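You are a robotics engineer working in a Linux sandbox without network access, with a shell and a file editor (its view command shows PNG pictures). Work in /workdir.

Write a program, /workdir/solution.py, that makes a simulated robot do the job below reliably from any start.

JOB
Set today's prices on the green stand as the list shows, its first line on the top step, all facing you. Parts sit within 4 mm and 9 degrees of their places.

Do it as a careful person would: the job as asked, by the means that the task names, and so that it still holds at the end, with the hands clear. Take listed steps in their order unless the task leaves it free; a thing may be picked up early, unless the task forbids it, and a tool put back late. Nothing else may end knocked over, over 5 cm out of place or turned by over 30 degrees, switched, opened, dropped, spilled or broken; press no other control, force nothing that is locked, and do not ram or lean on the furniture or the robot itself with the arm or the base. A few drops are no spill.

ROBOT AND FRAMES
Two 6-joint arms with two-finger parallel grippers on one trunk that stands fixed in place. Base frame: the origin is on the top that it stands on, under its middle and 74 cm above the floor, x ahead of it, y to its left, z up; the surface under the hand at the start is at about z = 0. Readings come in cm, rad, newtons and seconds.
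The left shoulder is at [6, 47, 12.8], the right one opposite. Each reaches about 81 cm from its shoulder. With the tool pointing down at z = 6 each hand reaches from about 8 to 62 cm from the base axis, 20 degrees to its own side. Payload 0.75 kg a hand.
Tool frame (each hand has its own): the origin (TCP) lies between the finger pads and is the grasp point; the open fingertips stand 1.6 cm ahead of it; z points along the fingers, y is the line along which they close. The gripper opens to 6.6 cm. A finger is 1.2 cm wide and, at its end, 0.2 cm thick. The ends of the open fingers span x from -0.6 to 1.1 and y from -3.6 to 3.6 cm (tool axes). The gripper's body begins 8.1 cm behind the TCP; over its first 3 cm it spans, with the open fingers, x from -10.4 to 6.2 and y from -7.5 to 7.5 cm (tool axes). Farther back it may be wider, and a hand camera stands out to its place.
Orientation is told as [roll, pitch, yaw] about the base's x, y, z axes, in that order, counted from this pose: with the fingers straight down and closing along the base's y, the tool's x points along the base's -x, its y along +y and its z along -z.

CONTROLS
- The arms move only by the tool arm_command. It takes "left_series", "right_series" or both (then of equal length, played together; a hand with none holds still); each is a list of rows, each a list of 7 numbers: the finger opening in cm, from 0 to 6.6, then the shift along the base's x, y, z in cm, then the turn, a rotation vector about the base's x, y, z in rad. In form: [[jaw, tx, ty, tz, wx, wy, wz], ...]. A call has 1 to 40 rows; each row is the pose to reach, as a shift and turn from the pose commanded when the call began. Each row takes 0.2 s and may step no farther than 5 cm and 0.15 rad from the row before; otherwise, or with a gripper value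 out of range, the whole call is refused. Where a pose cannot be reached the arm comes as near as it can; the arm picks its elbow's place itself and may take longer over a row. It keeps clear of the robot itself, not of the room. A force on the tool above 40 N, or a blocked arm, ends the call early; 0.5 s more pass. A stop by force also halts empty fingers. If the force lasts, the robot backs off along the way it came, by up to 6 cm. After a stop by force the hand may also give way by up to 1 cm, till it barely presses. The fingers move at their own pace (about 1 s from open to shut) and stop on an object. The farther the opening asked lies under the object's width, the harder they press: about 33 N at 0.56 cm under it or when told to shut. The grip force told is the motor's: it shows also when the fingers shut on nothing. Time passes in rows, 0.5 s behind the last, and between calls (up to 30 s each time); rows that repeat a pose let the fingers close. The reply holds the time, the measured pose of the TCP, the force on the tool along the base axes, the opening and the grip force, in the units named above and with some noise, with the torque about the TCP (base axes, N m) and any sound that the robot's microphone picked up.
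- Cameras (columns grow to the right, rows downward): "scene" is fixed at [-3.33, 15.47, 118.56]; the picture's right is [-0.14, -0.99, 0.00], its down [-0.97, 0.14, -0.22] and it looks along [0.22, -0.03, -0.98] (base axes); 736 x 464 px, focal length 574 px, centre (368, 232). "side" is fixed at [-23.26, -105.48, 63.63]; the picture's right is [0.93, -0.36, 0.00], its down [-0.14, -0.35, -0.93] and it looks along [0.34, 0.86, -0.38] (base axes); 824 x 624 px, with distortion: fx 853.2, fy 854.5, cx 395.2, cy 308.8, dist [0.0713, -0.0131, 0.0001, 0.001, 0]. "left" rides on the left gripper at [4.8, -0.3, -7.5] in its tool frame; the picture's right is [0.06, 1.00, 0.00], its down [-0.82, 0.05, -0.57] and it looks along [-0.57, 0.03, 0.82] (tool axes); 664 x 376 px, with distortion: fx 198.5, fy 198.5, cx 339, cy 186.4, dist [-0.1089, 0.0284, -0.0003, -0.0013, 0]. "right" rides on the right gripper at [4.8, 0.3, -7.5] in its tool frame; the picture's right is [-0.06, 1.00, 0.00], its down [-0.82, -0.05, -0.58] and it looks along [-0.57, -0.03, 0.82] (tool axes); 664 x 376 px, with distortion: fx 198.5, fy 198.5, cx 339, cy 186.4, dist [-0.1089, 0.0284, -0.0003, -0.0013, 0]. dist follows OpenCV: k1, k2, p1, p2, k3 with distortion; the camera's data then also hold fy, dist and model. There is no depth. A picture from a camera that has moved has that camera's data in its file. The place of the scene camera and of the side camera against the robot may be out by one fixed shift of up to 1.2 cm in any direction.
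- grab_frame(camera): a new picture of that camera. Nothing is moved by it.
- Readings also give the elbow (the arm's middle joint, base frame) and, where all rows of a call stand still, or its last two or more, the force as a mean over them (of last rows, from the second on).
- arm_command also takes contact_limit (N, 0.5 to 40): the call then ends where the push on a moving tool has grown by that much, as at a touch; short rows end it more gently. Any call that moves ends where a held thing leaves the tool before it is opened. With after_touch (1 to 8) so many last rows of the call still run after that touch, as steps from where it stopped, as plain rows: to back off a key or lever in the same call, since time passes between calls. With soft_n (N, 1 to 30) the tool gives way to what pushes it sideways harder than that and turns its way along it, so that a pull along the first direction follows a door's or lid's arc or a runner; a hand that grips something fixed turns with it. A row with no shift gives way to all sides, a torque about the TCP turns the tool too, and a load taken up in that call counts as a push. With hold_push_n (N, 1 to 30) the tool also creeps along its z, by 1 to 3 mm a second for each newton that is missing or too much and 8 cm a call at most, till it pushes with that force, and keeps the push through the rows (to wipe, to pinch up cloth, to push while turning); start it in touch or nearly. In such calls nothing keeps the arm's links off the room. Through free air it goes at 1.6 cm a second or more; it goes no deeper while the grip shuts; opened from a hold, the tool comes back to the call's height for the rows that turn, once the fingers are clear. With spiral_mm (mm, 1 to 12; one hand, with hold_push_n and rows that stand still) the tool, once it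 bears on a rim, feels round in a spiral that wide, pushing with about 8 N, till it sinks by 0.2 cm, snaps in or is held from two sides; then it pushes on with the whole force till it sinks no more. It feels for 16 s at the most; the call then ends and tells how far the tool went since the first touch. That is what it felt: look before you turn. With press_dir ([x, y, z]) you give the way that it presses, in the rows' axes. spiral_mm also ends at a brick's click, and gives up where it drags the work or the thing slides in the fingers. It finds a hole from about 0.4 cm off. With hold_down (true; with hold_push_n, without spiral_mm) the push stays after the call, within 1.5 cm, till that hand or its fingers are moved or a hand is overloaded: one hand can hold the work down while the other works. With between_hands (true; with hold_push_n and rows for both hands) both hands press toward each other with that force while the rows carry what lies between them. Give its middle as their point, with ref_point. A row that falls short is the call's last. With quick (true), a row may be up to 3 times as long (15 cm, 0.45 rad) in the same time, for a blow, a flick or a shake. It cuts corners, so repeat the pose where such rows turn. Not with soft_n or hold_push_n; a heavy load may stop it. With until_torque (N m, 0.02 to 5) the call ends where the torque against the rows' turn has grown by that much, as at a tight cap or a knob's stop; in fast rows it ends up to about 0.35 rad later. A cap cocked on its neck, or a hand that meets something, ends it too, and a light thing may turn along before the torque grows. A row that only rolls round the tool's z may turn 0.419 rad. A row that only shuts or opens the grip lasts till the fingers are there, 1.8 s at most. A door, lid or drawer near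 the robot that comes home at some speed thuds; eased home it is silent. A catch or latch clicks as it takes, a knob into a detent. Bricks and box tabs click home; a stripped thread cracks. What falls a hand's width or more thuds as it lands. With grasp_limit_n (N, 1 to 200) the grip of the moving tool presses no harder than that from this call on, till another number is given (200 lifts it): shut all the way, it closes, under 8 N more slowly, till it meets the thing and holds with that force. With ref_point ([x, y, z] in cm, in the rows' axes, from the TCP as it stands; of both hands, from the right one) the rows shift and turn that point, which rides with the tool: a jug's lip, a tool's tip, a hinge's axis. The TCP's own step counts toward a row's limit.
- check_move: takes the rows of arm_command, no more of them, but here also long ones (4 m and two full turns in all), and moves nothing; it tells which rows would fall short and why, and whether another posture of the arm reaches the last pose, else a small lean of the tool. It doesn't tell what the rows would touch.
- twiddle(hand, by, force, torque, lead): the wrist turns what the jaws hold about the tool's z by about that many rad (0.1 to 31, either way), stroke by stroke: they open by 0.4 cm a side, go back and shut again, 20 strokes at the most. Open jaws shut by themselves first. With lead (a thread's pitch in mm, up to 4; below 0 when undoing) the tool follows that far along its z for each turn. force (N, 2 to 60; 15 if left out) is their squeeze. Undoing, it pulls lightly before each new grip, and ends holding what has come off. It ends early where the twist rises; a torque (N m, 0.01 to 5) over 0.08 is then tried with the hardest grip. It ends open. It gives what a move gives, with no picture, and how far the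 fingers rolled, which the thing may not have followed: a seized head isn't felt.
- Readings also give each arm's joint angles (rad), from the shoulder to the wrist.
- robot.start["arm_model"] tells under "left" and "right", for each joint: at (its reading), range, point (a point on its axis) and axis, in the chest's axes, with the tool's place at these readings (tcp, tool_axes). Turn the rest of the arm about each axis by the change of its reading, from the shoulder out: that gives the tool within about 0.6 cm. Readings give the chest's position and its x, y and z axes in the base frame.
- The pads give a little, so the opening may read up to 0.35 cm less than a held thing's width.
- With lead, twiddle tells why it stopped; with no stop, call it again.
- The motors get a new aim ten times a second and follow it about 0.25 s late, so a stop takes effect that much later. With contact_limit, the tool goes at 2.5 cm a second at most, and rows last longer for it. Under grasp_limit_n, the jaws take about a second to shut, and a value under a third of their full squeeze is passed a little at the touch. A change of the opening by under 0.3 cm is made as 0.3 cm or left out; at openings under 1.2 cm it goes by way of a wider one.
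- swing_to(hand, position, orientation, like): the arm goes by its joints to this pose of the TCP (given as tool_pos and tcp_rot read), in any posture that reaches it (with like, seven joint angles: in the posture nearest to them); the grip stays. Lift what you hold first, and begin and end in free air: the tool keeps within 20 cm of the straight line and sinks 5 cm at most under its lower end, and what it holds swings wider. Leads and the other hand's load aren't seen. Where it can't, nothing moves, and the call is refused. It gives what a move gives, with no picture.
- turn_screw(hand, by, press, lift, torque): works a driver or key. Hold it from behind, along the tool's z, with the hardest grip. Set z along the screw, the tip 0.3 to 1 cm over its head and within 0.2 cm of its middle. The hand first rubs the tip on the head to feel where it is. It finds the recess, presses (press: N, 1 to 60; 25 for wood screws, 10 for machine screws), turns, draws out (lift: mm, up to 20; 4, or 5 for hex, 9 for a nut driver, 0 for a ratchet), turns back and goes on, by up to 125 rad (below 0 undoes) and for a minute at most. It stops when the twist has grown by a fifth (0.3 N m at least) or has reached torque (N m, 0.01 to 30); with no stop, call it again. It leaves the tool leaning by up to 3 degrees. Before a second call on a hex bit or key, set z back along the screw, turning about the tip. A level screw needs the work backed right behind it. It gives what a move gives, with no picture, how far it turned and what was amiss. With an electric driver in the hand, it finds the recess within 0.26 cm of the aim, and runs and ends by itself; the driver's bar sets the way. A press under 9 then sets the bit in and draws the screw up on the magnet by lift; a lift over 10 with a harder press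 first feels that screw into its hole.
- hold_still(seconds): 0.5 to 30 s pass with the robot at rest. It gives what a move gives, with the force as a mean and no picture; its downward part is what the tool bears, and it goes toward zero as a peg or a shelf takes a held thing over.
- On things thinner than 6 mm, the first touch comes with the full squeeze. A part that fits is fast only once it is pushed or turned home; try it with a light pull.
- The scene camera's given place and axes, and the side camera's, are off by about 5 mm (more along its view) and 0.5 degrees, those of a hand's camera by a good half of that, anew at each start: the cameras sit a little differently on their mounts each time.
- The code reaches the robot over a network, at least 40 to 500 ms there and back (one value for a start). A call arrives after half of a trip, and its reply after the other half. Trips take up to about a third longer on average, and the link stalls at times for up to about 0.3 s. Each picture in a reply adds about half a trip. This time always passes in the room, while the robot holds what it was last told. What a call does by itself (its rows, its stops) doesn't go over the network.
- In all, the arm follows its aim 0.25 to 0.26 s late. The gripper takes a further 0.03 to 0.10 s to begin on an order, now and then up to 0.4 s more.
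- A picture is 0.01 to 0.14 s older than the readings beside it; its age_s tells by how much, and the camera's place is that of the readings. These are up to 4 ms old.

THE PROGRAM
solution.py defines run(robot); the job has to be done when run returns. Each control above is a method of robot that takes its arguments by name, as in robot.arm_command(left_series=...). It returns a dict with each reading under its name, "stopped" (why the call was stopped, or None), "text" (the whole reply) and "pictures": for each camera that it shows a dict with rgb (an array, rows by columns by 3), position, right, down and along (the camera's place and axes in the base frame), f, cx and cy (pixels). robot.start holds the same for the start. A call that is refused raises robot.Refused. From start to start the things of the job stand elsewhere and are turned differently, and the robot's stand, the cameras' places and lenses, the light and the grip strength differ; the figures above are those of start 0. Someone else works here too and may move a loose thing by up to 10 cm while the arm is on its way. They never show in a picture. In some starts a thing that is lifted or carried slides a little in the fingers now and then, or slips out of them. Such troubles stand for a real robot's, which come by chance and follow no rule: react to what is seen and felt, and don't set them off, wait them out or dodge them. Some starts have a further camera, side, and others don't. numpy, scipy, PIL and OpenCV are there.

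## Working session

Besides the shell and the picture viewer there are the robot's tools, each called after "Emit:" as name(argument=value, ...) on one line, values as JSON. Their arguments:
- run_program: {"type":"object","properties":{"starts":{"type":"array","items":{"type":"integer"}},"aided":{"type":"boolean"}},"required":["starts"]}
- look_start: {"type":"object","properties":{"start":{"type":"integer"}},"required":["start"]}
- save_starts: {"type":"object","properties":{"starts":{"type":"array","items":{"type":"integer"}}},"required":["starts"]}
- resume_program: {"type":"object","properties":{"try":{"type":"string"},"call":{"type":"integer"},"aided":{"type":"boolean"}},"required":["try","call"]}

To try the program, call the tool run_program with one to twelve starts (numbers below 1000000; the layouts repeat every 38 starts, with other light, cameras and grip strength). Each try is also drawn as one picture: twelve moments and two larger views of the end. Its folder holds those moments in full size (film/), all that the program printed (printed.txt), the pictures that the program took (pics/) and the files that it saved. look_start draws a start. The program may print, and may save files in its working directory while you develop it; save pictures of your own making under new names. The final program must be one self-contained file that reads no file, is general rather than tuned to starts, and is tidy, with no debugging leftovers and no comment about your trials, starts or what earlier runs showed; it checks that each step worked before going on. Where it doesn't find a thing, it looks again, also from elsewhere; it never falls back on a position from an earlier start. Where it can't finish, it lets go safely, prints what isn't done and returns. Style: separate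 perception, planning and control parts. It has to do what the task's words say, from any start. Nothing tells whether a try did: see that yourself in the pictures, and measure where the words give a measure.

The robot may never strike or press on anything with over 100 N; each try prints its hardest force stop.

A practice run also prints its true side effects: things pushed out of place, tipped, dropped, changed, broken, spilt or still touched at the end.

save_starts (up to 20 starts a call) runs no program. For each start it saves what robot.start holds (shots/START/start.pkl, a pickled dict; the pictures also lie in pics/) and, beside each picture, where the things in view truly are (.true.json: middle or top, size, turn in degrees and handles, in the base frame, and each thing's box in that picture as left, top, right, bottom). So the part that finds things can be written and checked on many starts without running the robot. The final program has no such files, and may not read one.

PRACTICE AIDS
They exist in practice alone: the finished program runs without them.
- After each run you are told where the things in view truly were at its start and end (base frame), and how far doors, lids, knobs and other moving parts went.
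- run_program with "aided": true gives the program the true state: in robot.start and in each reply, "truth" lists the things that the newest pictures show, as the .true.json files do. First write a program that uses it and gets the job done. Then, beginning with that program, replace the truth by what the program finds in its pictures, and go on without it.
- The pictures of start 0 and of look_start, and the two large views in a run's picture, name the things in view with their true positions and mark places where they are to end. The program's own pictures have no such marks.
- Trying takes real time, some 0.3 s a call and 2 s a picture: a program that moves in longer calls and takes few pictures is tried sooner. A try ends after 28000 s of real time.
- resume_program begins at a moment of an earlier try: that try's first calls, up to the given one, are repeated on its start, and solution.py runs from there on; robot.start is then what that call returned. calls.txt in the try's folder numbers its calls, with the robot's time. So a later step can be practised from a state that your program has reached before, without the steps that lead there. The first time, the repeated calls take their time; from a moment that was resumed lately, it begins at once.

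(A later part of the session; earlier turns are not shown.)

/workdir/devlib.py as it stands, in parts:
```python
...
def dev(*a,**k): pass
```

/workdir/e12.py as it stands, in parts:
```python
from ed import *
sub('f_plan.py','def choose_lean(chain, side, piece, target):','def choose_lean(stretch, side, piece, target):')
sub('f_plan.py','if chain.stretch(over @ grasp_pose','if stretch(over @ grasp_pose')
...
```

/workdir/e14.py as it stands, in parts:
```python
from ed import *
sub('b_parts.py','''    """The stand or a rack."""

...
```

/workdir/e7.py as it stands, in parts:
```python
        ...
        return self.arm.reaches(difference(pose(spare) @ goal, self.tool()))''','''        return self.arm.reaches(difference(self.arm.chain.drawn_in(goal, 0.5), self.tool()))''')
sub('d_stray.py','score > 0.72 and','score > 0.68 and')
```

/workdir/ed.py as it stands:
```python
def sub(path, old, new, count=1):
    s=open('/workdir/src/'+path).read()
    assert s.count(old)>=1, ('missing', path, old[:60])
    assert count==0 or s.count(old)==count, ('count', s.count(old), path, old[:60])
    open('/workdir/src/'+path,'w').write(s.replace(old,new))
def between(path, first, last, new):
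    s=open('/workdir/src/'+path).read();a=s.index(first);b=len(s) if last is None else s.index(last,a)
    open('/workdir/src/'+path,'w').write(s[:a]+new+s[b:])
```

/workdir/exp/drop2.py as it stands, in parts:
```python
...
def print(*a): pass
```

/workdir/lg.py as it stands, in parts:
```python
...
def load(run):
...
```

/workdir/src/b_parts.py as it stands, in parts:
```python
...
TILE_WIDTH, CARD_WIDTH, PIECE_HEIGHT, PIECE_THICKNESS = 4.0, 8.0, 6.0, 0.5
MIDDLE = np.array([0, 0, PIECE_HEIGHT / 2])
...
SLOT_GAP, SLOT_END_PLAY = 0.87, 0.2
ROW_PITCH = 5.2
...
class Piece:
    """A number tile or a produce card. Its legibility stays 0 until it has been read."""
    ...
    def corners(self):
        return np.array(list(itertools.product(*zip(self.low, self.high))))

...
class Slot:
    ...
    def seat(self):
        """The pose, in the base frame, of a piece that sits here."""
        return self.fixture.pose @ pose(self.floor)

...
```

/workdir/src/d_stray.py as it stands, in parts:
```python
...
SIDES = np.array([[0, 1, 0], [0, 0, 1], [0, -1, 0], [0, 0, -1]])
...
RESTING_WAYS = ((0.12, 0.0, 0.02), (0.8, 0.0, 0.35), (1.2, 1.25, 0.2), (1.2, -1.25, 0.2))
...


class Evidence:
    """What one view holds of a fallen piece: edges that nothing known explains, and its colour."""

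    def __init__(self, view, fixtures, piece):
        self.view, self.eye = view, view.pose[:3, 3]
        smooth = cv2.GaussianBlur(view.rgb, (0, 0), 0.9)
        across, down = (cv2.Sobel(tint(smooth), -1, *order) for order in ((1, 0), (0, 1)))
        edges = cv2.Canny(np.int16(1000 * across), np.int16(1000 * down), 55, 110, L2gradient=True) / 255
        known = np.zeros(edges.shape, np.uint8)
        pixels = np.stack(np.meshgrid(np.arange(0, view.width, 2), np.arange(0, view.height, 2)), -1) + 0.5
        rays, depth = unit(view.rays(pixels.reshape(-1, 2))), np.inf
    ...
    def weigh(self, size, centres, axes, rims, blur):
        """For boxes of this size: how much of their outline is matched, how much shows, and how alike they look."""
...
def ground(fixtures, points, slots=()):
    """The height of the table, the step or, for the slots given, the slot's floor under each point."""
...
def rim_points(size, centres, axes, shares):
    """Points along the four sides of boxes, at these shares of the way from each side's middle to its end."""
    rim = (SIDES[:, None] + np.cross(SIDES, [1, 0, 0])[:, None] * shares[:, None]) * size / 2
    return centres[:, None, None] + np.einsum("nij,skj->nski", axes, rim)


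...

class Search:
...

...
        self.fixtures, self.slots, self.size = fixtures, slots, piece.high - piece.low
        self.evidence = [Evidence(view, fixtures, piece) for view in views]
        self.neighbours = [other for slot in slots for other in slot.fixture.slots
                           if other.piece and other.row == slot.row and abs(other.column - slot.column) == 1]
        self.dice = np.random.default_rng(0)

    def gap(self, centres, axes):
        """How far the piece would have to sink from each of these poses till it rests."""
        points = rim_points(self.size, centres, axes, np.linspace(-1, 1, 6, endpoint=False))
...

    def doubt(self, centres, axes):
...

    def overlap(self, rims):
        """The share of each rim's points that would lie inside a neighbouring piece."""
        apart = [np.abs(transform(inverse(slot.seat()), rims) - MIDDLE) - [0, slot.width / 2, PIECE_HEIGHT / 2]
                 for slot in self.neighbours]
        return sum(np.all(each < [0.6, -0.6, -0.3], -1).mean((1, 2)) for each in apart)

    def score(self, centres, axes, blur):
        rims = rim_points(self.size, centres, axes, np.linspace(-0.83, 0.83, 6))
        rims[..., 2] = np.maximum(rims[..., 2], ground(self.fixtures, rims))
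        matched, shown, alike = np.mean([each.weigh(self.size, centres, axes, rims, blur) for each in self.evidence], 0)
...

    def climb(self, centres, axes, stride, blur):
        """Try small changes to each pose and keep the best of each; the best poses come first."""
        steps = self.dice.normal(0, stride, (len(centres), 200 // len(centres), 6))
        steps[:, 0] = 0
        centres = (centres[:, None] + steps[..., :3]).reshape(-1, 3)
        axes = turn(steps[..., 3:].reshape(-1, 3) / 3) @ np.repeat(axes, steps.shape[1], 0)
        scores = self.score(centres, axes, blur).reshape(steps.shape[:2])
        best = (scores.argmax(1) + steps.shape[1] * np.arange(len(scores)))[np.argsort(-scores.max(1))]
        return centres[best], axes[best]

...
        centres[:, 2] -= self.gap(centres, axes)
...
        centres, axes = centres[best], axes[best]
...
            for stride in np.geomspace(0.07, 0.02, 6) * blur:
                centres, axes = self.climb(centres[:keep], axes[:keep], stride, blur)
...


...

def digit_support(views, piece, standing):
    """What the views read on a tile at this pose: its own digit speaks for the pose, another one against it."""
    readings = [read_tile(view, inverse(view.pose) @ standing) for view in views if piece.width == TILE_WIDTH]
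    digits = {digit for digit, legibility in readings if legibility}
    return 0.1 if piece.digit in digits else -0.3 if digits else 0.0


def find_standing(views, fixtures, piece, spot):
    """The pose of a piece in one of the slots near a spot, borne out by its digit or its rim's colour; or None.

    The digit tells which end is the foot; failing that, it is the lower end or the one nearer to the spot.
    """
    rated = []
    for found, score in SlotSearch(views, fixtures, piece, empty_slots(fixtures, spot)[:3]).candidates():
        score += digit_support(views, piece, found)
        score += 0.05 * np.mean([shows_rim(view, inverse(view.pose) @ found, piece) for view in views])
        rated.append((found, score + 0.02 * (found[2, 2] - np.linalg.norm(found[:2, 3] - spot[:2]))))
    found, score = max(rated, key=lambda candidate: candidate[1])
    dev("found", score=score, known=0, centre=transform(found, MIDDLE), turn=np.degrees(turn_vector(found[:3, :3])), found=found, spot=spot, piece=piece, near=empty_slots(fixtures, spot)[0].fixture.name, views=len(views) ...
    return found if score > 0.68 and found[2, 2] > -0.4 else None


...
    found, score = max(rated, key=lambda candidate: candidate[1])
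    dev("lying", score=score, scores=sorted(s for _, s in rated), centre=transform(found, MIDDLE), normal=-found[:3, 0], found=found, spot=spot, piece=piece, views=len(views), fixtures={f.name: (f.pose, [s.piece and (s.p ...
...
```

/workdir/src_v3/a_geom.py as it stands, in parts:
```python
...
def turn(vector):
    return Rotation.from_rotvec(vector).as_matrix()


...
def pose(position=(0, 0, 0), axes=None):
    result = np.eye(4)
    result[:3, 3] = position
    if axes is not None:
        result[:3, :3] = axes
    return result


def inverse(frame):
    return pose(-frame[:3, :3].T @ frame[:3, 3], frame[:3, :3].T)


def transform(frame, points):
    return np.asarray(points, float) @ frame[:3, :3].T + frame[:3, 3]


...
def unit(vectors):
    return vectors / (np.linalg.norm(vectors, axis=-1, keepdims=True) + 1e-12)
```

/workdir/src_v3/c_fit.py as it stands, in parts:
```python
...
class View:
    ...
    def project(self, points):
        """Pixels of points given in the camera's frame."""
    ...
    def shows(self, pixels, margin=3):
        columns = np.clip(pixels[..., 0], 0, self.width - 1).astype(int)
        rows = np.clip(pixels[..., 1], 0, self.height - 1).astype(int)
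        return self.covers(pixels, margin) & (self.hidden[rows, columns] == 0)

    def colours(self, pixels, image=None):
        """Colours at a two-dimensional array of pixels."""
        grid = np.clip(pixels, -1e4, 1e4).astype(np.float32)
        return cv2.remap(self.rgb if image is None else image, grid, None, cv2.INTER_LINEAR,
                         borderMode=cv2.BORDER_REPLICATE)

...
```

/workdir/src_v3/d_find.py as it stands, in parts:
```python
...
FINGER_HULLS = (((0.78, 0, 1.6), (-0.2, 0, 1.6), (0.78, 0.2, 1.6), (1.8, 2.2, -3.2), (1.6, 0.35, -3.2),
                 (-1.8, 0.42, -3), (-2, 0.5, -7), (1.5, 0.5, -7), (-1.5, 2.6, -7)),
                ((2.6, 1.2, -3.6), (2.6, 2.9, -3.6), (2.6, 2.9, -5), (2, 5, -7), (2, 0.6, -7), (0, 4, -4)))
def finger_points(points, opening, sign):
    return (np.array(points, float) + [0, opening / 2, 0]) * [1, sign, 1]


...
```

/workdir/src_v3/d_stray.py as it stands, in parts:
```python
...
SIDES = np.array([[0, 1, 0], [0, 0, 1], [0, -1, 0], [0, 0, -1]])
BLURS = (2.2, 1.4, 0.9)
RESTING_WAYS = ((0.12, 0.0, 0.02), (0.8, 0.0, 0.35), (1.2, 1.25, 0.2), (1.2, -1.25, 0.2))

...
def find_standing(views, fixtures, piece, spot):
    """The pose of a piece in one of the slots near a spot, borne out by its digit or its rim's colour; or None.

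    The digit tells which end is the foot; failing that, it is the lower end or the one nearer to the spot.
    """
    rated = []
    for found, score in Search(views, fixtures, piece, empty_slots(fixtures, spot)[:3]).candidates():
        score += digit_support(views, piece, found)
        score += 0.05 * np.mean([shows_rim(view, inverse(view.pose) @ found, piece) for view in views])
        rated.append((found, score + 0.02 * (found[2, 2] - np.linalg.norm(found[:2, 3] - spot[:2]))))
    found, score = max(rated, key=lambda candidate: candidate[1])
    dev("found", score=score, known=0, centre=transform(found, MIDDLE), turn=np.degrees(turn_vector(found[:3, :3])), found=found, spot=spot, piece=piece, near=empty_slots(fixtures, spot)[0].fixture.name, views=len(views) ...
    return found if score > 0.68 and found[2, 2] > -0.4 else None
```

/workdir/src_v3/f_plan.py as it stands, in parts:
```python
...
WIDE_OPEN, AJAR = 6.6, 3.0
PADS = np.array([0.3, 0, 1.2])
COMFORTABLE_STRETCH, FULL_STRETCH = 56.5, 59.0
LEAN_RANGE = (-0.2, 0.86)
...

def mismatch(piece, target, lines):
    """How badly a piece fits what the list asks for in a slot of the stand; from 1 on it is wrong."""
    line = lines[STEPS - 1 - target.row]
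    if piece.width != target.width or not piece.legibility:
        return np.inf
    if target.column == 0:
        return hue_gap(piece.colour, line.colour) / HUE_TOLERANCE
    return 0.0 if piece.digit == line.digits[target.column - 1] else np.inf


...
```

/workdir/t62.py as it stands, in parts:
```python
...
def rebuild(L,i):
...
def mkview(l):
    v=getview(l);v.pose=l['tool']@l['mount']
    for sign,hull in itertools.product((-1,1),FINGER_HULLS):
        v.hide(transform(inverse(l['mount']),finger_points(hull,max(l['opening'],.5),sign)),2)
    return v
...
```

View /workdir/v/a.png

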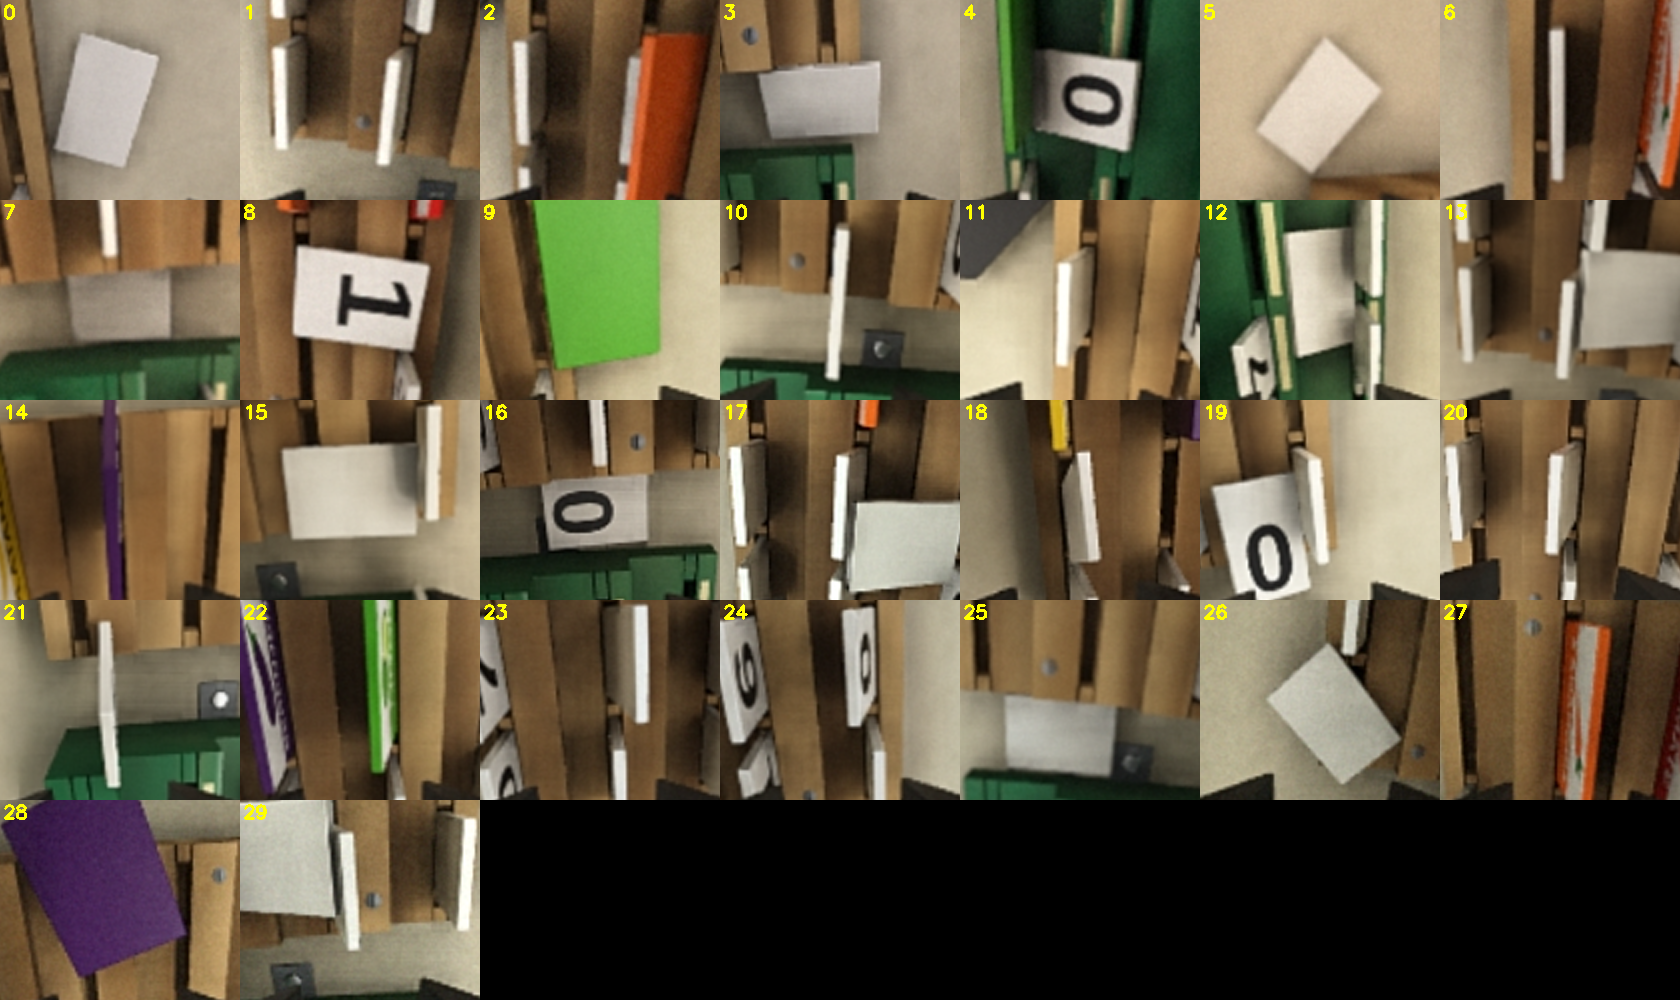

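```bash
cd /workdir && diff -rq src src_v3; python - <<'E'
from ed import sub,between
sub('d_stray.py','''BLURS = (2.2, 1.4, 0.9)
''','''BLURS = (4.0, 2.2, 1.4, 0.9)
''')
between('d_stray.py','class Search:','def digit_support','''class Search:
    """Rates poses of a piece by several views and improves them. The piece may reach into the slots given."""

    def __init__(self, views, fixtures, piece, slots=()):
        self.fixtures, self.slots, self.size = fixtures, slots, piece.high - piece.low
        self.evidence = [Evidence(view, fixtures, piece) for view in views]
        self.neighbours = [other for slot in slots for other in slot.fixture.slots
                           if other.piece and other.row == slot.row and abs(other.column - slot.column) == 1]
        self.dice = np.random.default_rng(0)

    def gap(self, centres, axes):
        """How far the piece would have to sink from each of these poses till it rests."""
        points = rim_points(self.size, centres, axes, np.linspace(-1, 1, 6, endpoint=False))
        heights = points[..., 2] - ground(self.fixtures, points, self.slots)
        return heights.min((1, 2)) - np.abs(axes[:, 2, 0]) * PIECE_THICKNESS / 2

    def doubt(self, centres, axes):
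        """What speaks against these poses: that the piece floats or has sunk in."""
        return 0.1 * np.clip(np.abs(self.gap(centres, axes)) - 0.2, 0, 1.5)

    def overlap(self, rims):
        """The share of each rim's points that would lie inside a neighbouring piece."""
        apart = [np.abs(transform(inverse(slot.seat()), rims) - MIDDLE) - [0, slot.width / 2, PIECE_HEIGHT / 2]
                 for slot in self.neighbours]
        return sum(np.all(each < [0.6, -0.6, -0.3], -1).mean((1, 2)) for each in apart)

    def score(self, centres, axes, blur):
        rims = rim_points(self.size, centres, axes, np.linspace(-0.83, 0.83, 6))
        rims[..., 2] = np.maximum(rims[..., 2], ground(self.fixtures, rims))
        matched, shown, alike = np.mean([each.weigh(self.size, centres, axes, rims, blur) for each in self.evidence], 0)
        return matched / np.maximum(shown, 0.5) + 0.3 * alike - self.doubt(centres, axes) - self.overlap(rims)

    def climb(self, centres, axes, stride, blur):
        """Try small changes to each pose and keep the best of each; the best poses come first."""
        steps = self.dice.normal(0, stride, (len(centres), 200 // len(centres), 6))
        steps[:, 0] = 0
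        centres = (centres[:, None] + steps[..., :3]).reshape(-1, 3)
        axes = turn(steps[..., 3:].reshape(-1, 3) / 3) @ np.repeat(axes, steps.shape[1], 0)
        scores = self.score(centres, axes, blur).reshape(steps.shape[:2])
        best = (scores.argmax(1) + steps.shape[1] * np.arange(len(scores)))[np.argsort(-scores.max(1))]
        return centres[best], axes[best]

    def best_of(self, centres, axes, blurs):
        """Bring these guesses to rest and improve the best of them. Gives the best pose and its score."""
        centres[:, 2] -= self.gap(centres, axes)
        best = np.argsort(-self.score(centres, axes, blurs[0]))
        centres, axes = centres[best], axes[best]
        for blur, keep in zip(blurs, 2 ** np.arange(len(blurs), 0, -1)):
            for stride in np.geomspace(0.07, 0.02, 6) * blur:
                centres, axes = self.climb(centres[:keep], axes[:keep], stride, blur)
        return pose(centres[0], axes[0]) @ pose(-MIDDLE), self.score(centres, axes, blurs[-1])[0]


class SlotSearch(Search):
    """Looks for a piece that has a corner in one of some empty slots: seated, cocked or over on its side."""

    def doubt(self, centres, axes):
        """Toppling also speaks against a pose, and so does a lowest corner that is in none of the slots."""
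        toppling = np.maximum(-axes[:, 2, 2], 0) + np.maximum(0.92 - axes[:, 0, 0], 0)
        lowest = centres - np.einsum("nij,nj->ni", axes, np.sign(axes[:, 2]) * self.size * [0, 0.5, 0.5])
        beyond = [np.abs(transform(inverse(slot.seat()), lowest)) - [0.45, slot.width / 2 + 0.4, 0.7]
                  for slot in self.slots]
        return super().doubt(centres, axes) + 3 * toppling + 0.3 * np.maximum(beyond, 0).sum(-1).min(0)

    def candidates(self):
        """For each slot and way to rest in it, the best pose and its score, with either end as the foot."""
        for slot, (shift, roll, sway) in itertools.product(self.slots, RESTING_WAYS):
            angles = self.dice.normal([roll, 0, 0], [sway, 0.12, 0.04], (GUESSES, 3))
            axes = slot.seat()[:3, :3] @ turn(angles * [0, 1, 1]) @ turn(angles * [1, 0, 0])
            feet = self.dice.normal(slot.seat()[:3, 3], [0.15, shift, 0], (GUESSES, 3))
            found, score = self.best_of(feet + axes @ MIDDLE * [1, 0.3, 1], axes, BLURS[1:])
            yield from ((found, score), (found @ UPSIDE_DOWN, score))


''')
sub('d_stray.py','in Search(views','in SlotSearch(views')
sub('d_stray.py','''

class Evidence:''','''GUESSES = 1000


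class Evidence:''')
sub('b_parts.py','''SLOT_GAP, SLOT_END_PLAY''','''UPSIDE_DOWN, BACK_TO_FRONT = pose(2 * MIDDLE, np.diag([1, -1, -1])), pose(axes=np.diag([-1, -1, 1]))
SLOT_GAP, SLOT_END_PLAY''')
open('src/d_stray.py','a').write('''

def find_lying(views, fixtures, piece, spot):
    """The pose of a piece that lies near a spot, taken as face up, or None."""
    search, rated = Search(views, fixtures, piece), []
    for x, y in itertools.product((-4, 0, 4), repeat=2):
        angles = search.dice.normal(0, [0.1, 0.3, 9], (GUESSES, 3))
        axes = turn(angles * [1, 1, 0]) @ turn(angles * [0, 0, 1]) @ turn([0, np.pi / 2, 0])
        rated.append(search.best_of(search.dice.normal(spot + [x, y, 0], 1.5, (GUESSES, 3)), axes, BLURS))
    found, score = max(rated, key=lambda candidate: candidate[1])
    dev("lying", score=score, scores=sorted(s for _, s in rated), centre=transform(found, MIDDLE), normal=-found[:3, 0], found=found, spot=spot, piece=piece, views=len(views), fixtures={f.name: (f.pose, [s.piece and (s.piece.width, s.piece.colour, s.trust) for s in f.slots]) for f in fixtures})  # DEV
    return found if score > 0.68 and found[2, 0] < -0.6 else None
''')
E
sed -n 5,14p src/d_stray.py
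cat > t85.py <<'E'
"""replay drop sets: t85.py PART [stand]"""
from t62 import *
import devlib
LOG=[];devlib.dev=lambda k,**d:LOG.append((k,d))
part=int(sys.argv[1]);out={};n=0
for d in sorted(glob.glob('runs/030*')):
    r=os.path.basename(d);L=load(r);T0=L[0][1]['reply']['truth']
    for i,(k,e) in enumerate(L):
        if k!='dropped': continue
        n+=1
        if n%2!=part: continue
        t=next((t for t in e['truth'] if t['tilt']>12),None)
        for j in [j for j in range(e['first'],i) if L[j][0]=='set']:
            s=L[j][1]
            if s['views']<2: continue
            fx,views=rebuild(L,j);p=s['piece'];piece=Piece(p['width'],p['colour'],p['digit'])
            rack=fx[1 if s['side']=='left' else 2];seats=np.array([transform(q.seat(),MIDDLE) for q in rack.slots])
            ds=[seats[np.argmin(np.linalg.norm(seats-u['centre'],axis=1))]-u['centre'] for u in T0 if 'centre' in u]
            off=np.median([x for x in ds if np.linalg.norm(x)<2.6],0)
            LOG.clear();(find_standing if len(sys.argv)>2 else find_lying)(views,fx,piece,s['spot']);f=LOG[-1][1]
            out[n,j]=dict(run=r,score=f['score'],found=f['found'],true=t and np.array(t['centre'])+off,spot=s['spot'],t=t)
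pickle.dump(out,open(f'{"st" if len(sys.argv)>2 else "ly"}{part}.pkl','wb'))
E
cat > t86.py <<'E'
from t62 import *
def ld(t): return {**pickle.load(open(f'{t}0.pkl','rb')),**pickle.load(open(f'{t}1.pkl','rb'))}
a=ld(sys.argv[1]);last=None
for (n,j),x in sorted(a.items()):
    if n!=last: print(f"\n{n}",x['t'] and x['t']['name'][-9:],x['t'] and x['t']['centre'],end=': ')
    last=n;c=transform(x['found'],MIDDLE)
    print('%.2f/%s'%(x['score'],'-' if x['true'] is None else '%.1f'%np.linalg.norm(c-x['true'])),end='  ')
E
export OMP_NUM_THREADS=1 OPENBLAS_NUM_THREADS=1; time (python t85.py 0 & python t85.py 1; wait); python t86.py ly
```

```text
# =============================================================================

SIDES = np.array([[0, 1, 0], [0, 0, 1], [0, -1, 0], [0, 0, -1]])
BLURS = (4.0, 2.2, 1.4, 0.9)
RESTING_WAYS = ((0.12, 0.0, 0.02), (0.8, 0.0, 0.35), (1.2, 1.25, 0.2), (1.2, -1.25, 0.2))
GUESSES = 1000


class Evidence:
    """What one view holds of a fallen piece: edges that nothing known explains, and its colour."""

1 zero tile [11.0, -17.5, 0.3]: 0.65/21.0  1.05/0.2  1.05/0.2  1.02/0.2  
2 None None: 0.59/-  0.65/-  0.58/-  
3 None None: 0.60/-  0.55/-  0.66/-  0.54/-  
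4 rrot card [21.9, 35.1, 5.3]: 0.63/15.1  0.62/5.0  0.64/0.9  0.76/0.8  
5  two tile [16.2, -6.5, 0.9]: 0.58/18.1  1.05/12.1  0.96/0.2  0.91/0.2  
6 zero tile [18.9, 6.6, 3.9]: 0.91/0.2  0.60/21.4  0.78/0.3  0.90/0.2  
7 even tile [32.3, -42.5, 0.3]: 0.71/32.9  0.64/14.3  0.55/31.0  1.08/0.1  
8 four tile [16.6, 31.7, 3.4]: 0.62/20.6  0.55/2.3  0.61/4.8  0.61/11.4  
9 zero tile [26.0, -16.4, 0.6]: 0.65/7.0  0.56/14.2  0.88/0.1  0.73/0.5  
10  one tile [23.8, 25.9, 4.1]: 0.91/0.1  0.91/0.2  0.92/0.2  0.92/0.1  
11 lime card [12.2, -22.8, 1.1]: 0.97/0.1  1.00/0.1  0.96/0.1  0.98/0.1  
12 None None: 0.66/-  0.63/-  0.65/-  
13 five tile [21.2, 28.7, 4.6]: 0.56/7.1  0.59/1.4  0.63/7.5  0.55/5.3  
14 zero tile [23.6, -15.4, 5.1]: 0.58/57.9  0.60/58.3  0.60/56.7  0.61/56.6  
15  two tile [18.1, 2.0, 3.3]: 0.71/19.7  0.90/18.3  0.85/0.4  0.95/0.3  
16 ight tile [23.3, 27.6, 5.3]: 0.76/0.8  0.77/0.1  0.82/0.2  0.79/0.1  
17 None None: 0.57/-  0.68/-  0.62/-  
18 gine card [26.2, -30.9, 7.4]: 0.51/13.6  0.54/5.7  0.61/2.9  0.53/4.6  
19  one tile [19.3, -15.2, 2.9]: 0.87/0.1  0.93/0.1  0.97/0.1  0.97/0.1  
20 zero tile [21.5, -11.5, 0.6]: 0.82/0.3  0.68/18.0  0.69/1.2  0.79/0.5  
21 ight tile [23.3, 29.7, 5.3]: 0.69/0.4  0.94/0.2  0.91/0.2  0.87/0.0  
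22 even tile [30.9, -21.5, 7.4]: 0.71/5.4  0.65/6.3  0.70/2.8  0.71/0.7  
23 None None: 0.82/-  0.60/-  0.76/-  
24 zero tile [17.8, -9.5, 2.6]: 0.99/0.1  0.78/2.4  0.96/0.1  0.95/0.2  
25 rrot card [18.7, 45.0, 5.7]: 0.57/11.7  0.79/0.1  0.79/1.3  0.51/10.8  
26 zero tile [30.3, -6.8, 7.5]: 0.65/10.0  0.61/6.9  0.78/9.7  0.71/9.6  
27 None None: 0.65/-  0.72/-  0.57/-  0.56/-  
28 None None: 0.54/-  0.58/-  0.67/-  0.61/-  
29 None None: 0.56/-  0.72/-  0.56/-  0.70/-  
30 zero tile [19.8, 21.4, 0.4]: 0.92/0.3  0.59/14.3  0.85/0.2  0.67/1.6  
31 five tile [14.9, 16.1, 1.7]: 0.94/0.1  0.95/0.1  0.95/0.1  0.94/0.1  
32 None None: 0.68/-  0.56/-  0.66/-  0.62/-  
33 gine card [25.1, -42.3, 4.1]: 0.93/0.2  1.04/0.1  1.02/0.1  1.03/0.1  
34 zero tile [23.3, -27.5, 5.3]: 0.64/18.0  0.66/0.6  0.90/0.1  0.87/0.2  
real	4m21.272s
user	8m16.442s
sys	0m13.635s
```

```bash
cd /workdir && export OMP_NUM_THREADS=1 OPENBLAS_NUM_THREADS=1; grep -n "FINGER_HULLS =" -B3 -A16 src/*.py | cut -d- -f3- ; grep -n "DIGIT_MIDDLE\b.*=\|WELL_READ.*=" src/*.py; (python t85.py 0 s & python t85.py 1 s; wait); python - <<'E'
from t62 import *
def ld(t): return {**pickle.load(open(f'{t}0.pkl','rb')),**pickle.load(open(f'{t}1.pkl','rb'))}
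a,b=ld('st'),ld('ly')
for (n,j),x in sorted(a.items()):
    if x['score']>.62: c=transform(x['found'],MIDDLE);print(n,x['t'] and x['t']['centre'],'%.2f/%s'%(x['score'],'-' if x['true'] is None else '%.1f'%np.linalg.norm(c-x['true'])),'ly %.2f'%b[n,j]['score'],end=' | ')
E
```

```text
FINGER_OUTLINE = (((1.313, 1.243, -1.0), (0.776, 0.18, 1.6), 14),
                  ((0.776, -0.015, 1.6), (-0.19, -0.015, 1.6), 6),
                  ((-0.19, -0.015, 1.6), (-1.825, 0.424, -3.0), 14))
3.2), (1.6, 0.35, -3.2),
                 (-1.8, 0.42, -3), (-2, 0.5, -7), (1.5, 0.5, -7), (-1.5, 2.6, -7)),
                ((2.6, 1.2, -3.6), (2.6, 2.9, -3.6), (2.6, 2.9, -5), (2, 5, -7), (2, 0.6, -7), (0, 4, -4)))


def finger_points(points, opening, sign):
    return (np.array(points, float) + [0, opening / 2, 0]) * [1, sign, 1]


class FingerOutline(Model):
    """The dark fingertips as the hand's own camera sees them, in the tool frame."""

    def __init__(self, opening):
        points, tangents = [], []
        for sign, (first, last, count) in itertools.product((-1, 1), FINGER_OUTLINE):
            first, last = finger_points([first, last], opening, sign)
            points.extend(first + np.linspace(0.12, 0.88, count)[:, None] * (last - first))
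src/e_read.py:24:DIGIT_HEIGHT, DIGIT_MIDDLE, DIGIT_ADVANCE = 3.38, 3.8, 0.785
src/e_read.py:25:LEGIBLE, WELL_READ, CLEAR_LEAD = 0.78, 0.86, 0.04
3 None 0.95/- ly 0.60 | 3 None 0.89/- ly 0.55 | 3 None 0.90/- ly 0.66 | 3 None 0.91/- ly 0.54 | 5 [16.2, -6.5, 0.9] 0.68/7.3 ly 0.91 | 8 [16.6, 31.7, 3.4] 0.69/0.2 ly 0.61 | 10 [23.8, 25.9, 4.1] 0.63/2.2 ly 0.91 | 13 [21.2, 28.7, 4.6] 0.84/0.1 ly 0.56 | 13 [21.2, 28.7, 4.6] 0.74/0.2 ly 0.59 | 13 [21.2, 28.7, 4.6] 0.79/0.1 ly 0.63 | 13 [21.2, 28.7, 4.6] 0.84/0.1 ly 0.55 | 14 [23.6, -15.4, 5.1] 0.79/52.6 ly 0.58 | 14 [23.6, -15.4, 5.1] 0.78/52.6 ly 0.60 | 14 [23.6, -15.4, 5.1] 0.83/52.6 ly 0.60 | 14 [23.6, -15.4, 5.1] 0.83/52.6 ly 0.61 | 15 [18.1, 2.0, 3.3] 0.63/4.8 ly 0.85 | 17 None 0.63/- ly 0.57 | 18 [26.2, -30.9, 7.4] 0.79/0.2 ly 0.54 | 18 [26.2, -30.9, 7.4] 0.79/0.1 ly 0.61 | 18 [26.2, -30.9, 7.4] 0.82/0.1 ly 0.53 | 22 [30.9, -21.5, 7.4] 0.97/0.0 ly 0.71 | 22 [30.9, -21.5, 7.4] 1.03/0.1 ly 0.65 | 22 [30.9, -21.5, 7.4] 0.96/0.1 ly 0.70 | 22 [30.9, -21.5, 7.4] 0.98/0.1 ly 0.71 | 23 None 0.79/- ly 0.82 | 27 None 0.75/- ly 0.65 | 27 None 0.74/- ly 0.72 | 27 None 0.78/- ly 0.57 | 27 None 0.79/- ly 0.56 | 28 None 0.91/- ly 0.54 | 28 None 0.90/- ly 0.58 | 28 None 0.92/- ly 0.67 | 28 None 0.91/- ly 0.61 | 29 None 0.89/- ly 0.56 | 29 None 0.93/- ly 0.72 | 29 None 0.95/- ly 0.56 | 29 None 0.92/- ly 0.70 | 32 None 0.82/- ly 0.56 | 32 None 0.79/- ly 0.66 | 32 None 0.80/- ly 0.62 | 
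```

```bash
cd /workdir && python - <<'E'
from ed import sub,between
sub('f_plan.py','''def mismatch(piece''','''def room(fixtures, tool, opening):
    """How far the fingers and the gripper's body stay from the table and all that is known to stand on it."""
    hulls = [finger_points(hull, opening, sign) for hull in FINGER_HULLS for sign in (-1, 1)]
    fingers = [np.linspace(*ends, 10) for hull in hulls for ends in itertools.combinations(hull, 2)]
    points = transform(tool, np.vstack([*fingers, GRIPPER_BODY]))
    gaps = [points[:, 2].min()]
    for fixture in fixtures:
        model, local = fixture.model(), transform(inverse(fixture.pose), points)[:, None]
        gaps.append(np.maximum(model.low - local, local - model.high).max(2).min())
    return min(gaps)


def edge_grasps(piece):
    """(tool in the piece's frame, width between the fingers): the fingertips take its edges from the face's side."""
    for quarter, along in itertools.product(range(4), (0, 0.8, -0.8)):
        axes, span = turn([quarter * np.pi / 2, 0, 0]) @ turn([0, np.pi / 2, 0]), (piece.width, PIECE_HEIGHT)[quarter % 2]
        if span < WIDE_OPEN:
            yield pose(MIDDLE - axes @ (FINGERTIPS + [along, 0, -0.2]), axes), span


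def mismatch(piece''')
sub('f_plan.py','''PADS = np.array([0.3, 0, 1.2])
''','''PADS, FINGERTIPS = np.array([0.3, 0, 1.2]), np.array([0.3, 0, 1.6])
GRIPPER_BODY = np.mgrid[-10.4:6.2:24j, -7.5:7.5:22j, -10:-8:2j].reshape(3, -1).T
''')
E
cat > t87.py <<'E'
from t62 import *
def ld(t): return {**pickle.load(open(f'{t}0.pkl','rb')),**pickle.load(open(f'{t}1.pkl','rb'))}
a=ld('ly');best={}
for (n,j),x in sorted(a.items()):
    if x['true'] is not None and np.linalg.norm(transform(x['found'],MIDDLE)-x['true'])<1 and x['score']>max(.75,best.get(n,(0,))[0]): best[n]=(x['score'],j,x)
last=None
for n,(s,j,x) in best.items():
    if x['run']!=last: L=load(x['run']);last=x['run']
    fx,views=rebuild(L,j);p=L[j][1]['piece'];piece=Piece(p['width'],p['colour'],p['digit'])
    rs=[(room(fx,x['found']@g@pose([0,0,-.4]),min(sp+.8,6.6)),sp) for g,sp in edge_grasps(piece)]
    print(n,x['t']['name'][-4:],x['t']['centre'],'n',-x['found'][:3,0],' | '.join('%d: '%rs[k][1]+' '.join('%.1f'%r for r,_ in rs[k:k+3]) for k in range(0,len(rs),3)))
E
python t87.py
```

```text
1 tile [11.0, -17.5, 0.3] n [-0.01  0.01  1.  ] 4: 0.1 0.4 0.0 | 6: 0.4 0.4 -0.2 | 4: 0.4 0.2 0.4 | 6: 0.4 0.4 0.4
4 card [21.9, 35.1, 5.3] n [ 0.82 -0.03  0.57] 6: -0.5 -0.5 -0.4 | 6: -0.5 -0.5 -0.6
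5 tile [16.2, -6.5, 0.9] n [-0.01  0.28  0.96] 4: -0.7 -0.6 -0.7 | 6: 0.0 0.0 0.5 | 4: -0.6 -0.6 -0.5 | 6: 0.2 0.8 -0.3
6 tile [18.9, 6.6, 3.9] n [-0.57  0.02  0.82] 4: -0.2 -0.2 0.0 | 6: -0.2 -0.2 -0.2 | 4: -0.2 0.3 -0.2 | 6: -0.2 -0.2 -0.2
7 tile [32.3, -42.5, 0.3] n [ 0.04 -0.01  1.  ] 4: -0.0 0.3 -0.4 | 6: 0.3 -0.0 0.3 | 4: 0.3 -0.0 0.3 | 6: 0.3 0.3 0.3
9 tile [26.0, -16.4, 0.6] n [ 0.09 -0.1   0.99] 4: -1.4 -1.4 -1.4 | 6: -0.1 0.0 -0.7 | 4: -1.4 -1.4 -1.3 | 6: -0.4 -0.9 -0.1
10 tile [23.8, 25.9, 4.1] n [-0.03  0.05  1.  ] 4: 0.4 0.0 0.4 | 6: 0.6 0.5 0.6 | 4: 0.4 0.4 -0.1 | 6: 0.6 0.6 0.6
11 card [12.2, -22.8, 1.1] n [-0.3   0.    0.95] 6: 0.2 0.2 0.2 | 6: 0.2 0.2 0.2
15 tile [18.1, 2.0, 3.3] n [-0.5  -0.1   0.86] 4: 0.0 -0.0 0.1 | 6: -0.2 -0.2 -0.2 | 4: 0.0 0.1 -0.0 | 6: -0.2 -0.2 -0.2
16 tile [23.3, 27.6, 5.3] n [0.45 0.02 0.89] 4: -0.2 -0.1 0.1 | 6: -0.1 -0.1 -0.1 | 4: -0.1 0.6 -0.2 | 6: -0.1 -0.1 -0.1
19 tile [19.3, -15.2, 2.9] n [-0.03 -0.04  1.  ] 4: 0.3 0.2 0.3 | 6: -0.2 -0.2 -0.2 | 4: 0.2 0.3 -0.1 | 6: -0.2 -0.2 -0.2
20 tile [21.5, -11.5, 0.6] n [-0.08 -0.02  1.  ] 4: -1.1 -1.2 -1.1 | 6: 0.1 -0.2 -0.3 | 4: -1.2 -1.2 -1.2 | 6: 0.2 -0.1 -0.2
21 tile [23.3, 29.7, 5.3] n [0.47 0.05 0.88] 4: -0.1 0.2 -0.2 | 6: 0.1 0.1 -0.0 | 4: -0.1 -0.2 -0.1 | 6: 0.1 -0.0 0.1
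24 tile [17.8, -9.5, 2.6] n [-0.49 -0.02  0.87] 4: -0.1 0.0 -0.1 | 6: -0.2 -0.2 -0.2 | 4: -0.1 -0.1 0.1 | 6: -0.2 -0.2 -0.1
25 card [18.7, 45.0, 5.7] n [ 0.81 -0.01  0.59] 6: -0.2 -0.2 0.1 | 6: -0.2 0.1 -0.2
30 tile [19.8, 21.4, 0.4] n [-0.02 -0.15  0.99] 4: -1.0 -0.7 -1.4 | 6: -0.6 0.1 -0.7 | 4: -0.9 -0.9 -0.6 | 6: 0.1 -0.4 0.5
31 tile [14.9, 16.1, 1.7] n [-0.07  0.01  1.  ] 4: 0.5 0.4 -0.1 | 6: 0.4 0.6 -0.0 | 4: 0.2 -0.2 0.4 | 6: 0.5 0.0 0.6
33 card [25.1, -42.3, 4.1] n [0.04 0.   1.  ] 6: -0.2 -0.2 -0.4 | 6: -0.2 -0.2 -0.2
34 tile [23.3, -27.5, 5.3] n [0.43 0.02 0.9 ] 4: -0.2 -0.2 -0.0 | 6: -0.1 -0.1 -0.1 | 4: -0.1 0.4 -0.2 | 6: -0.1 -0.1 -0.1
```

```bash
cd /workdir && cat > t88.py <<'E'
from t62 import *
L=load('028_start391');ims=[];best={}
fx=None
for i,(k,e) in enumerate(L):
    if k=='found': fx,_=rebuild(L,i);break
for i,(k,e) in enumerate(L[:900]):
    if k=='look' and 'rack' in e['name']:
        f=next(f for f in fx if f.name==e['name']);cam=e['tool']@e['mount']
        for s,b in zip(f.slots,e['model']['high'][-len(f.slots):]-e['model']['low'][-len(f.slots):]):
            if s.width==8 and b[2]>5:
                eye=transform(inverse(s.seat()),cam[:3,3])-MIDDLE;q=-unit(eye)[0]
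                v=mkview(e) if q>.3 else None
                if v and v.shows(v.project(transform(inverse(cam)@s.seat(),Piece(8).corners()))).all() and q>best.get(str(s),(0,))[0]: best[str(s)]=(q,v,s)
for q,v,s in best.values():
    y,z=np.meshgrid(np.linspace(4.5,-4.5,225),np.linspace(6.5,-.5,175));P=np.stack([0*y-.25,y,z],-1)
    ims.append(np.uint8(v.colours(v.project(transform(inverse(v.pose)@s.seat(),P)))[...,::-1]));print(s,round(q,2))
cv2.imwrite('v/a.png',np.hstack(ims))
E
python t88.py; grep -n "^def chroma" -A4 src/e_read.py
```

```text
Traceback (most recent call last):
  File "/workdir/t88.py", line 17, in <module>
    cv2.imwrite('v/a.png',np.hstack(ims))
                          ~~~~~~~~~^^^^^
ValueError: need at least one array to concatenate
```

View /workdir/v/a.png

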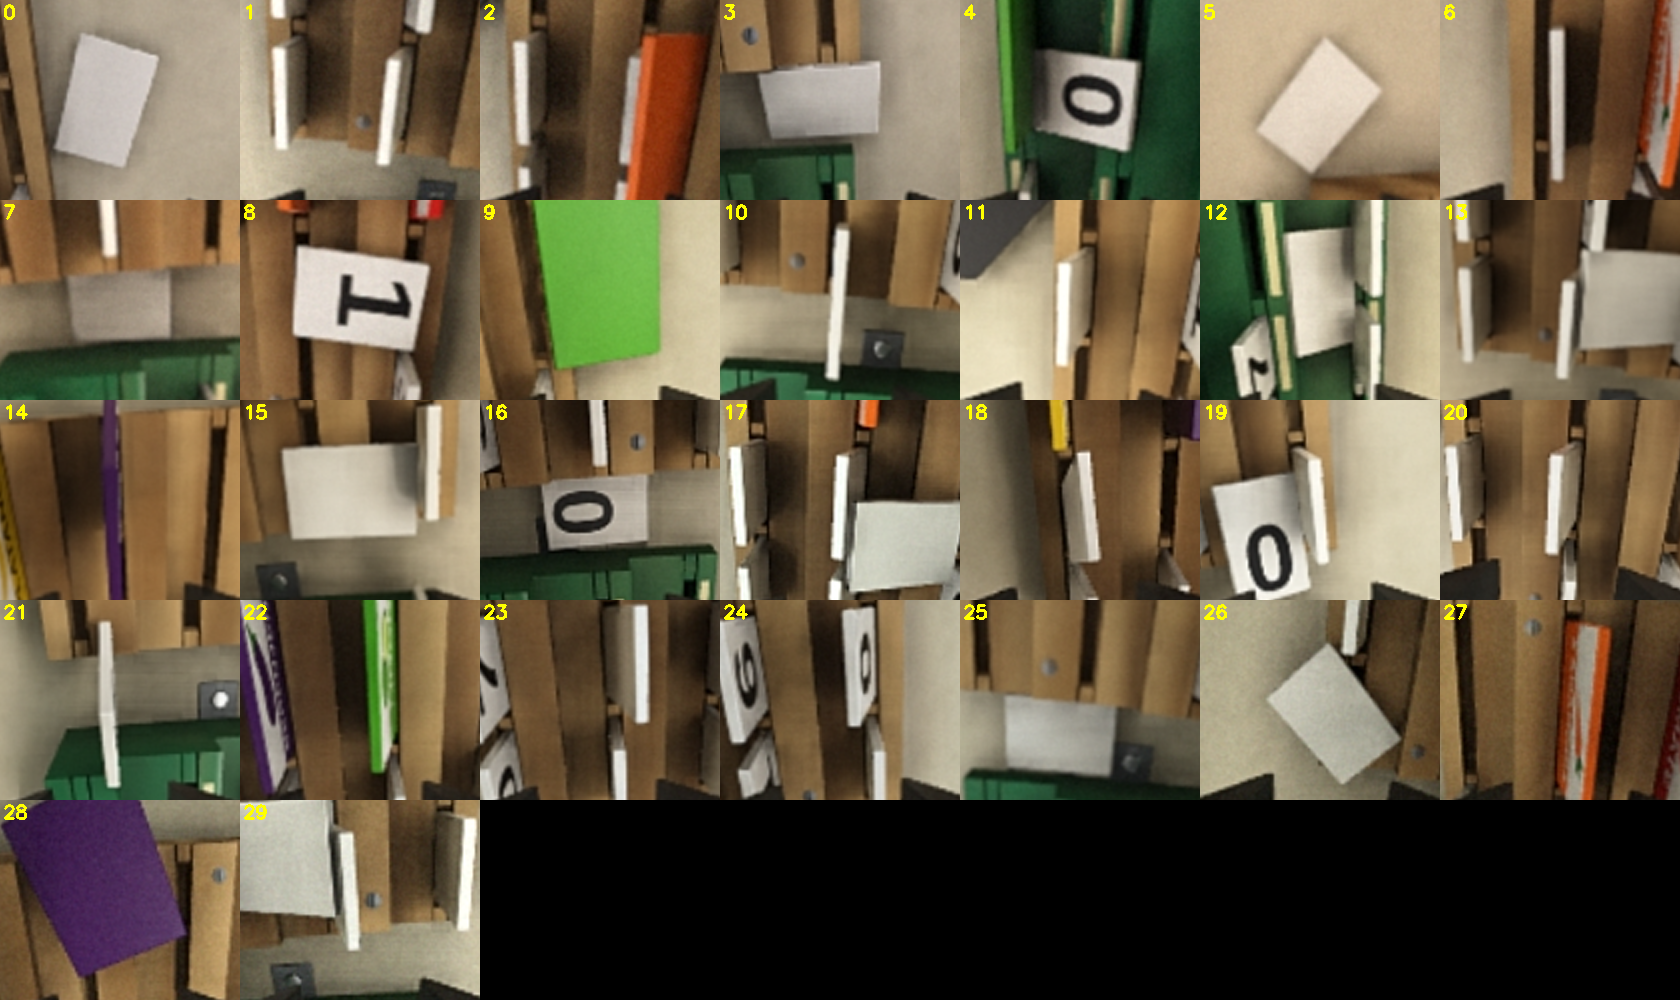

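```bash
cd /workdir && cmp solution.py final_v3.py && sed -i "s/L\[:900\]/L/; s/ and 'rack' in e\['name'\]//; s/if q>.3 else/if q>.2 else/; s/\.corners()))).all()/.corners()))).mean()>.7/" t88.py && python t88.py; grep -n "^def chroma" -A3 src/e_read.py
```

```text
slot 3 of step 4 of the right rack 0.56
slot 3 of step 3 of the right rack 0.31
slot 3 of step 3 of the left rack 0.32
```

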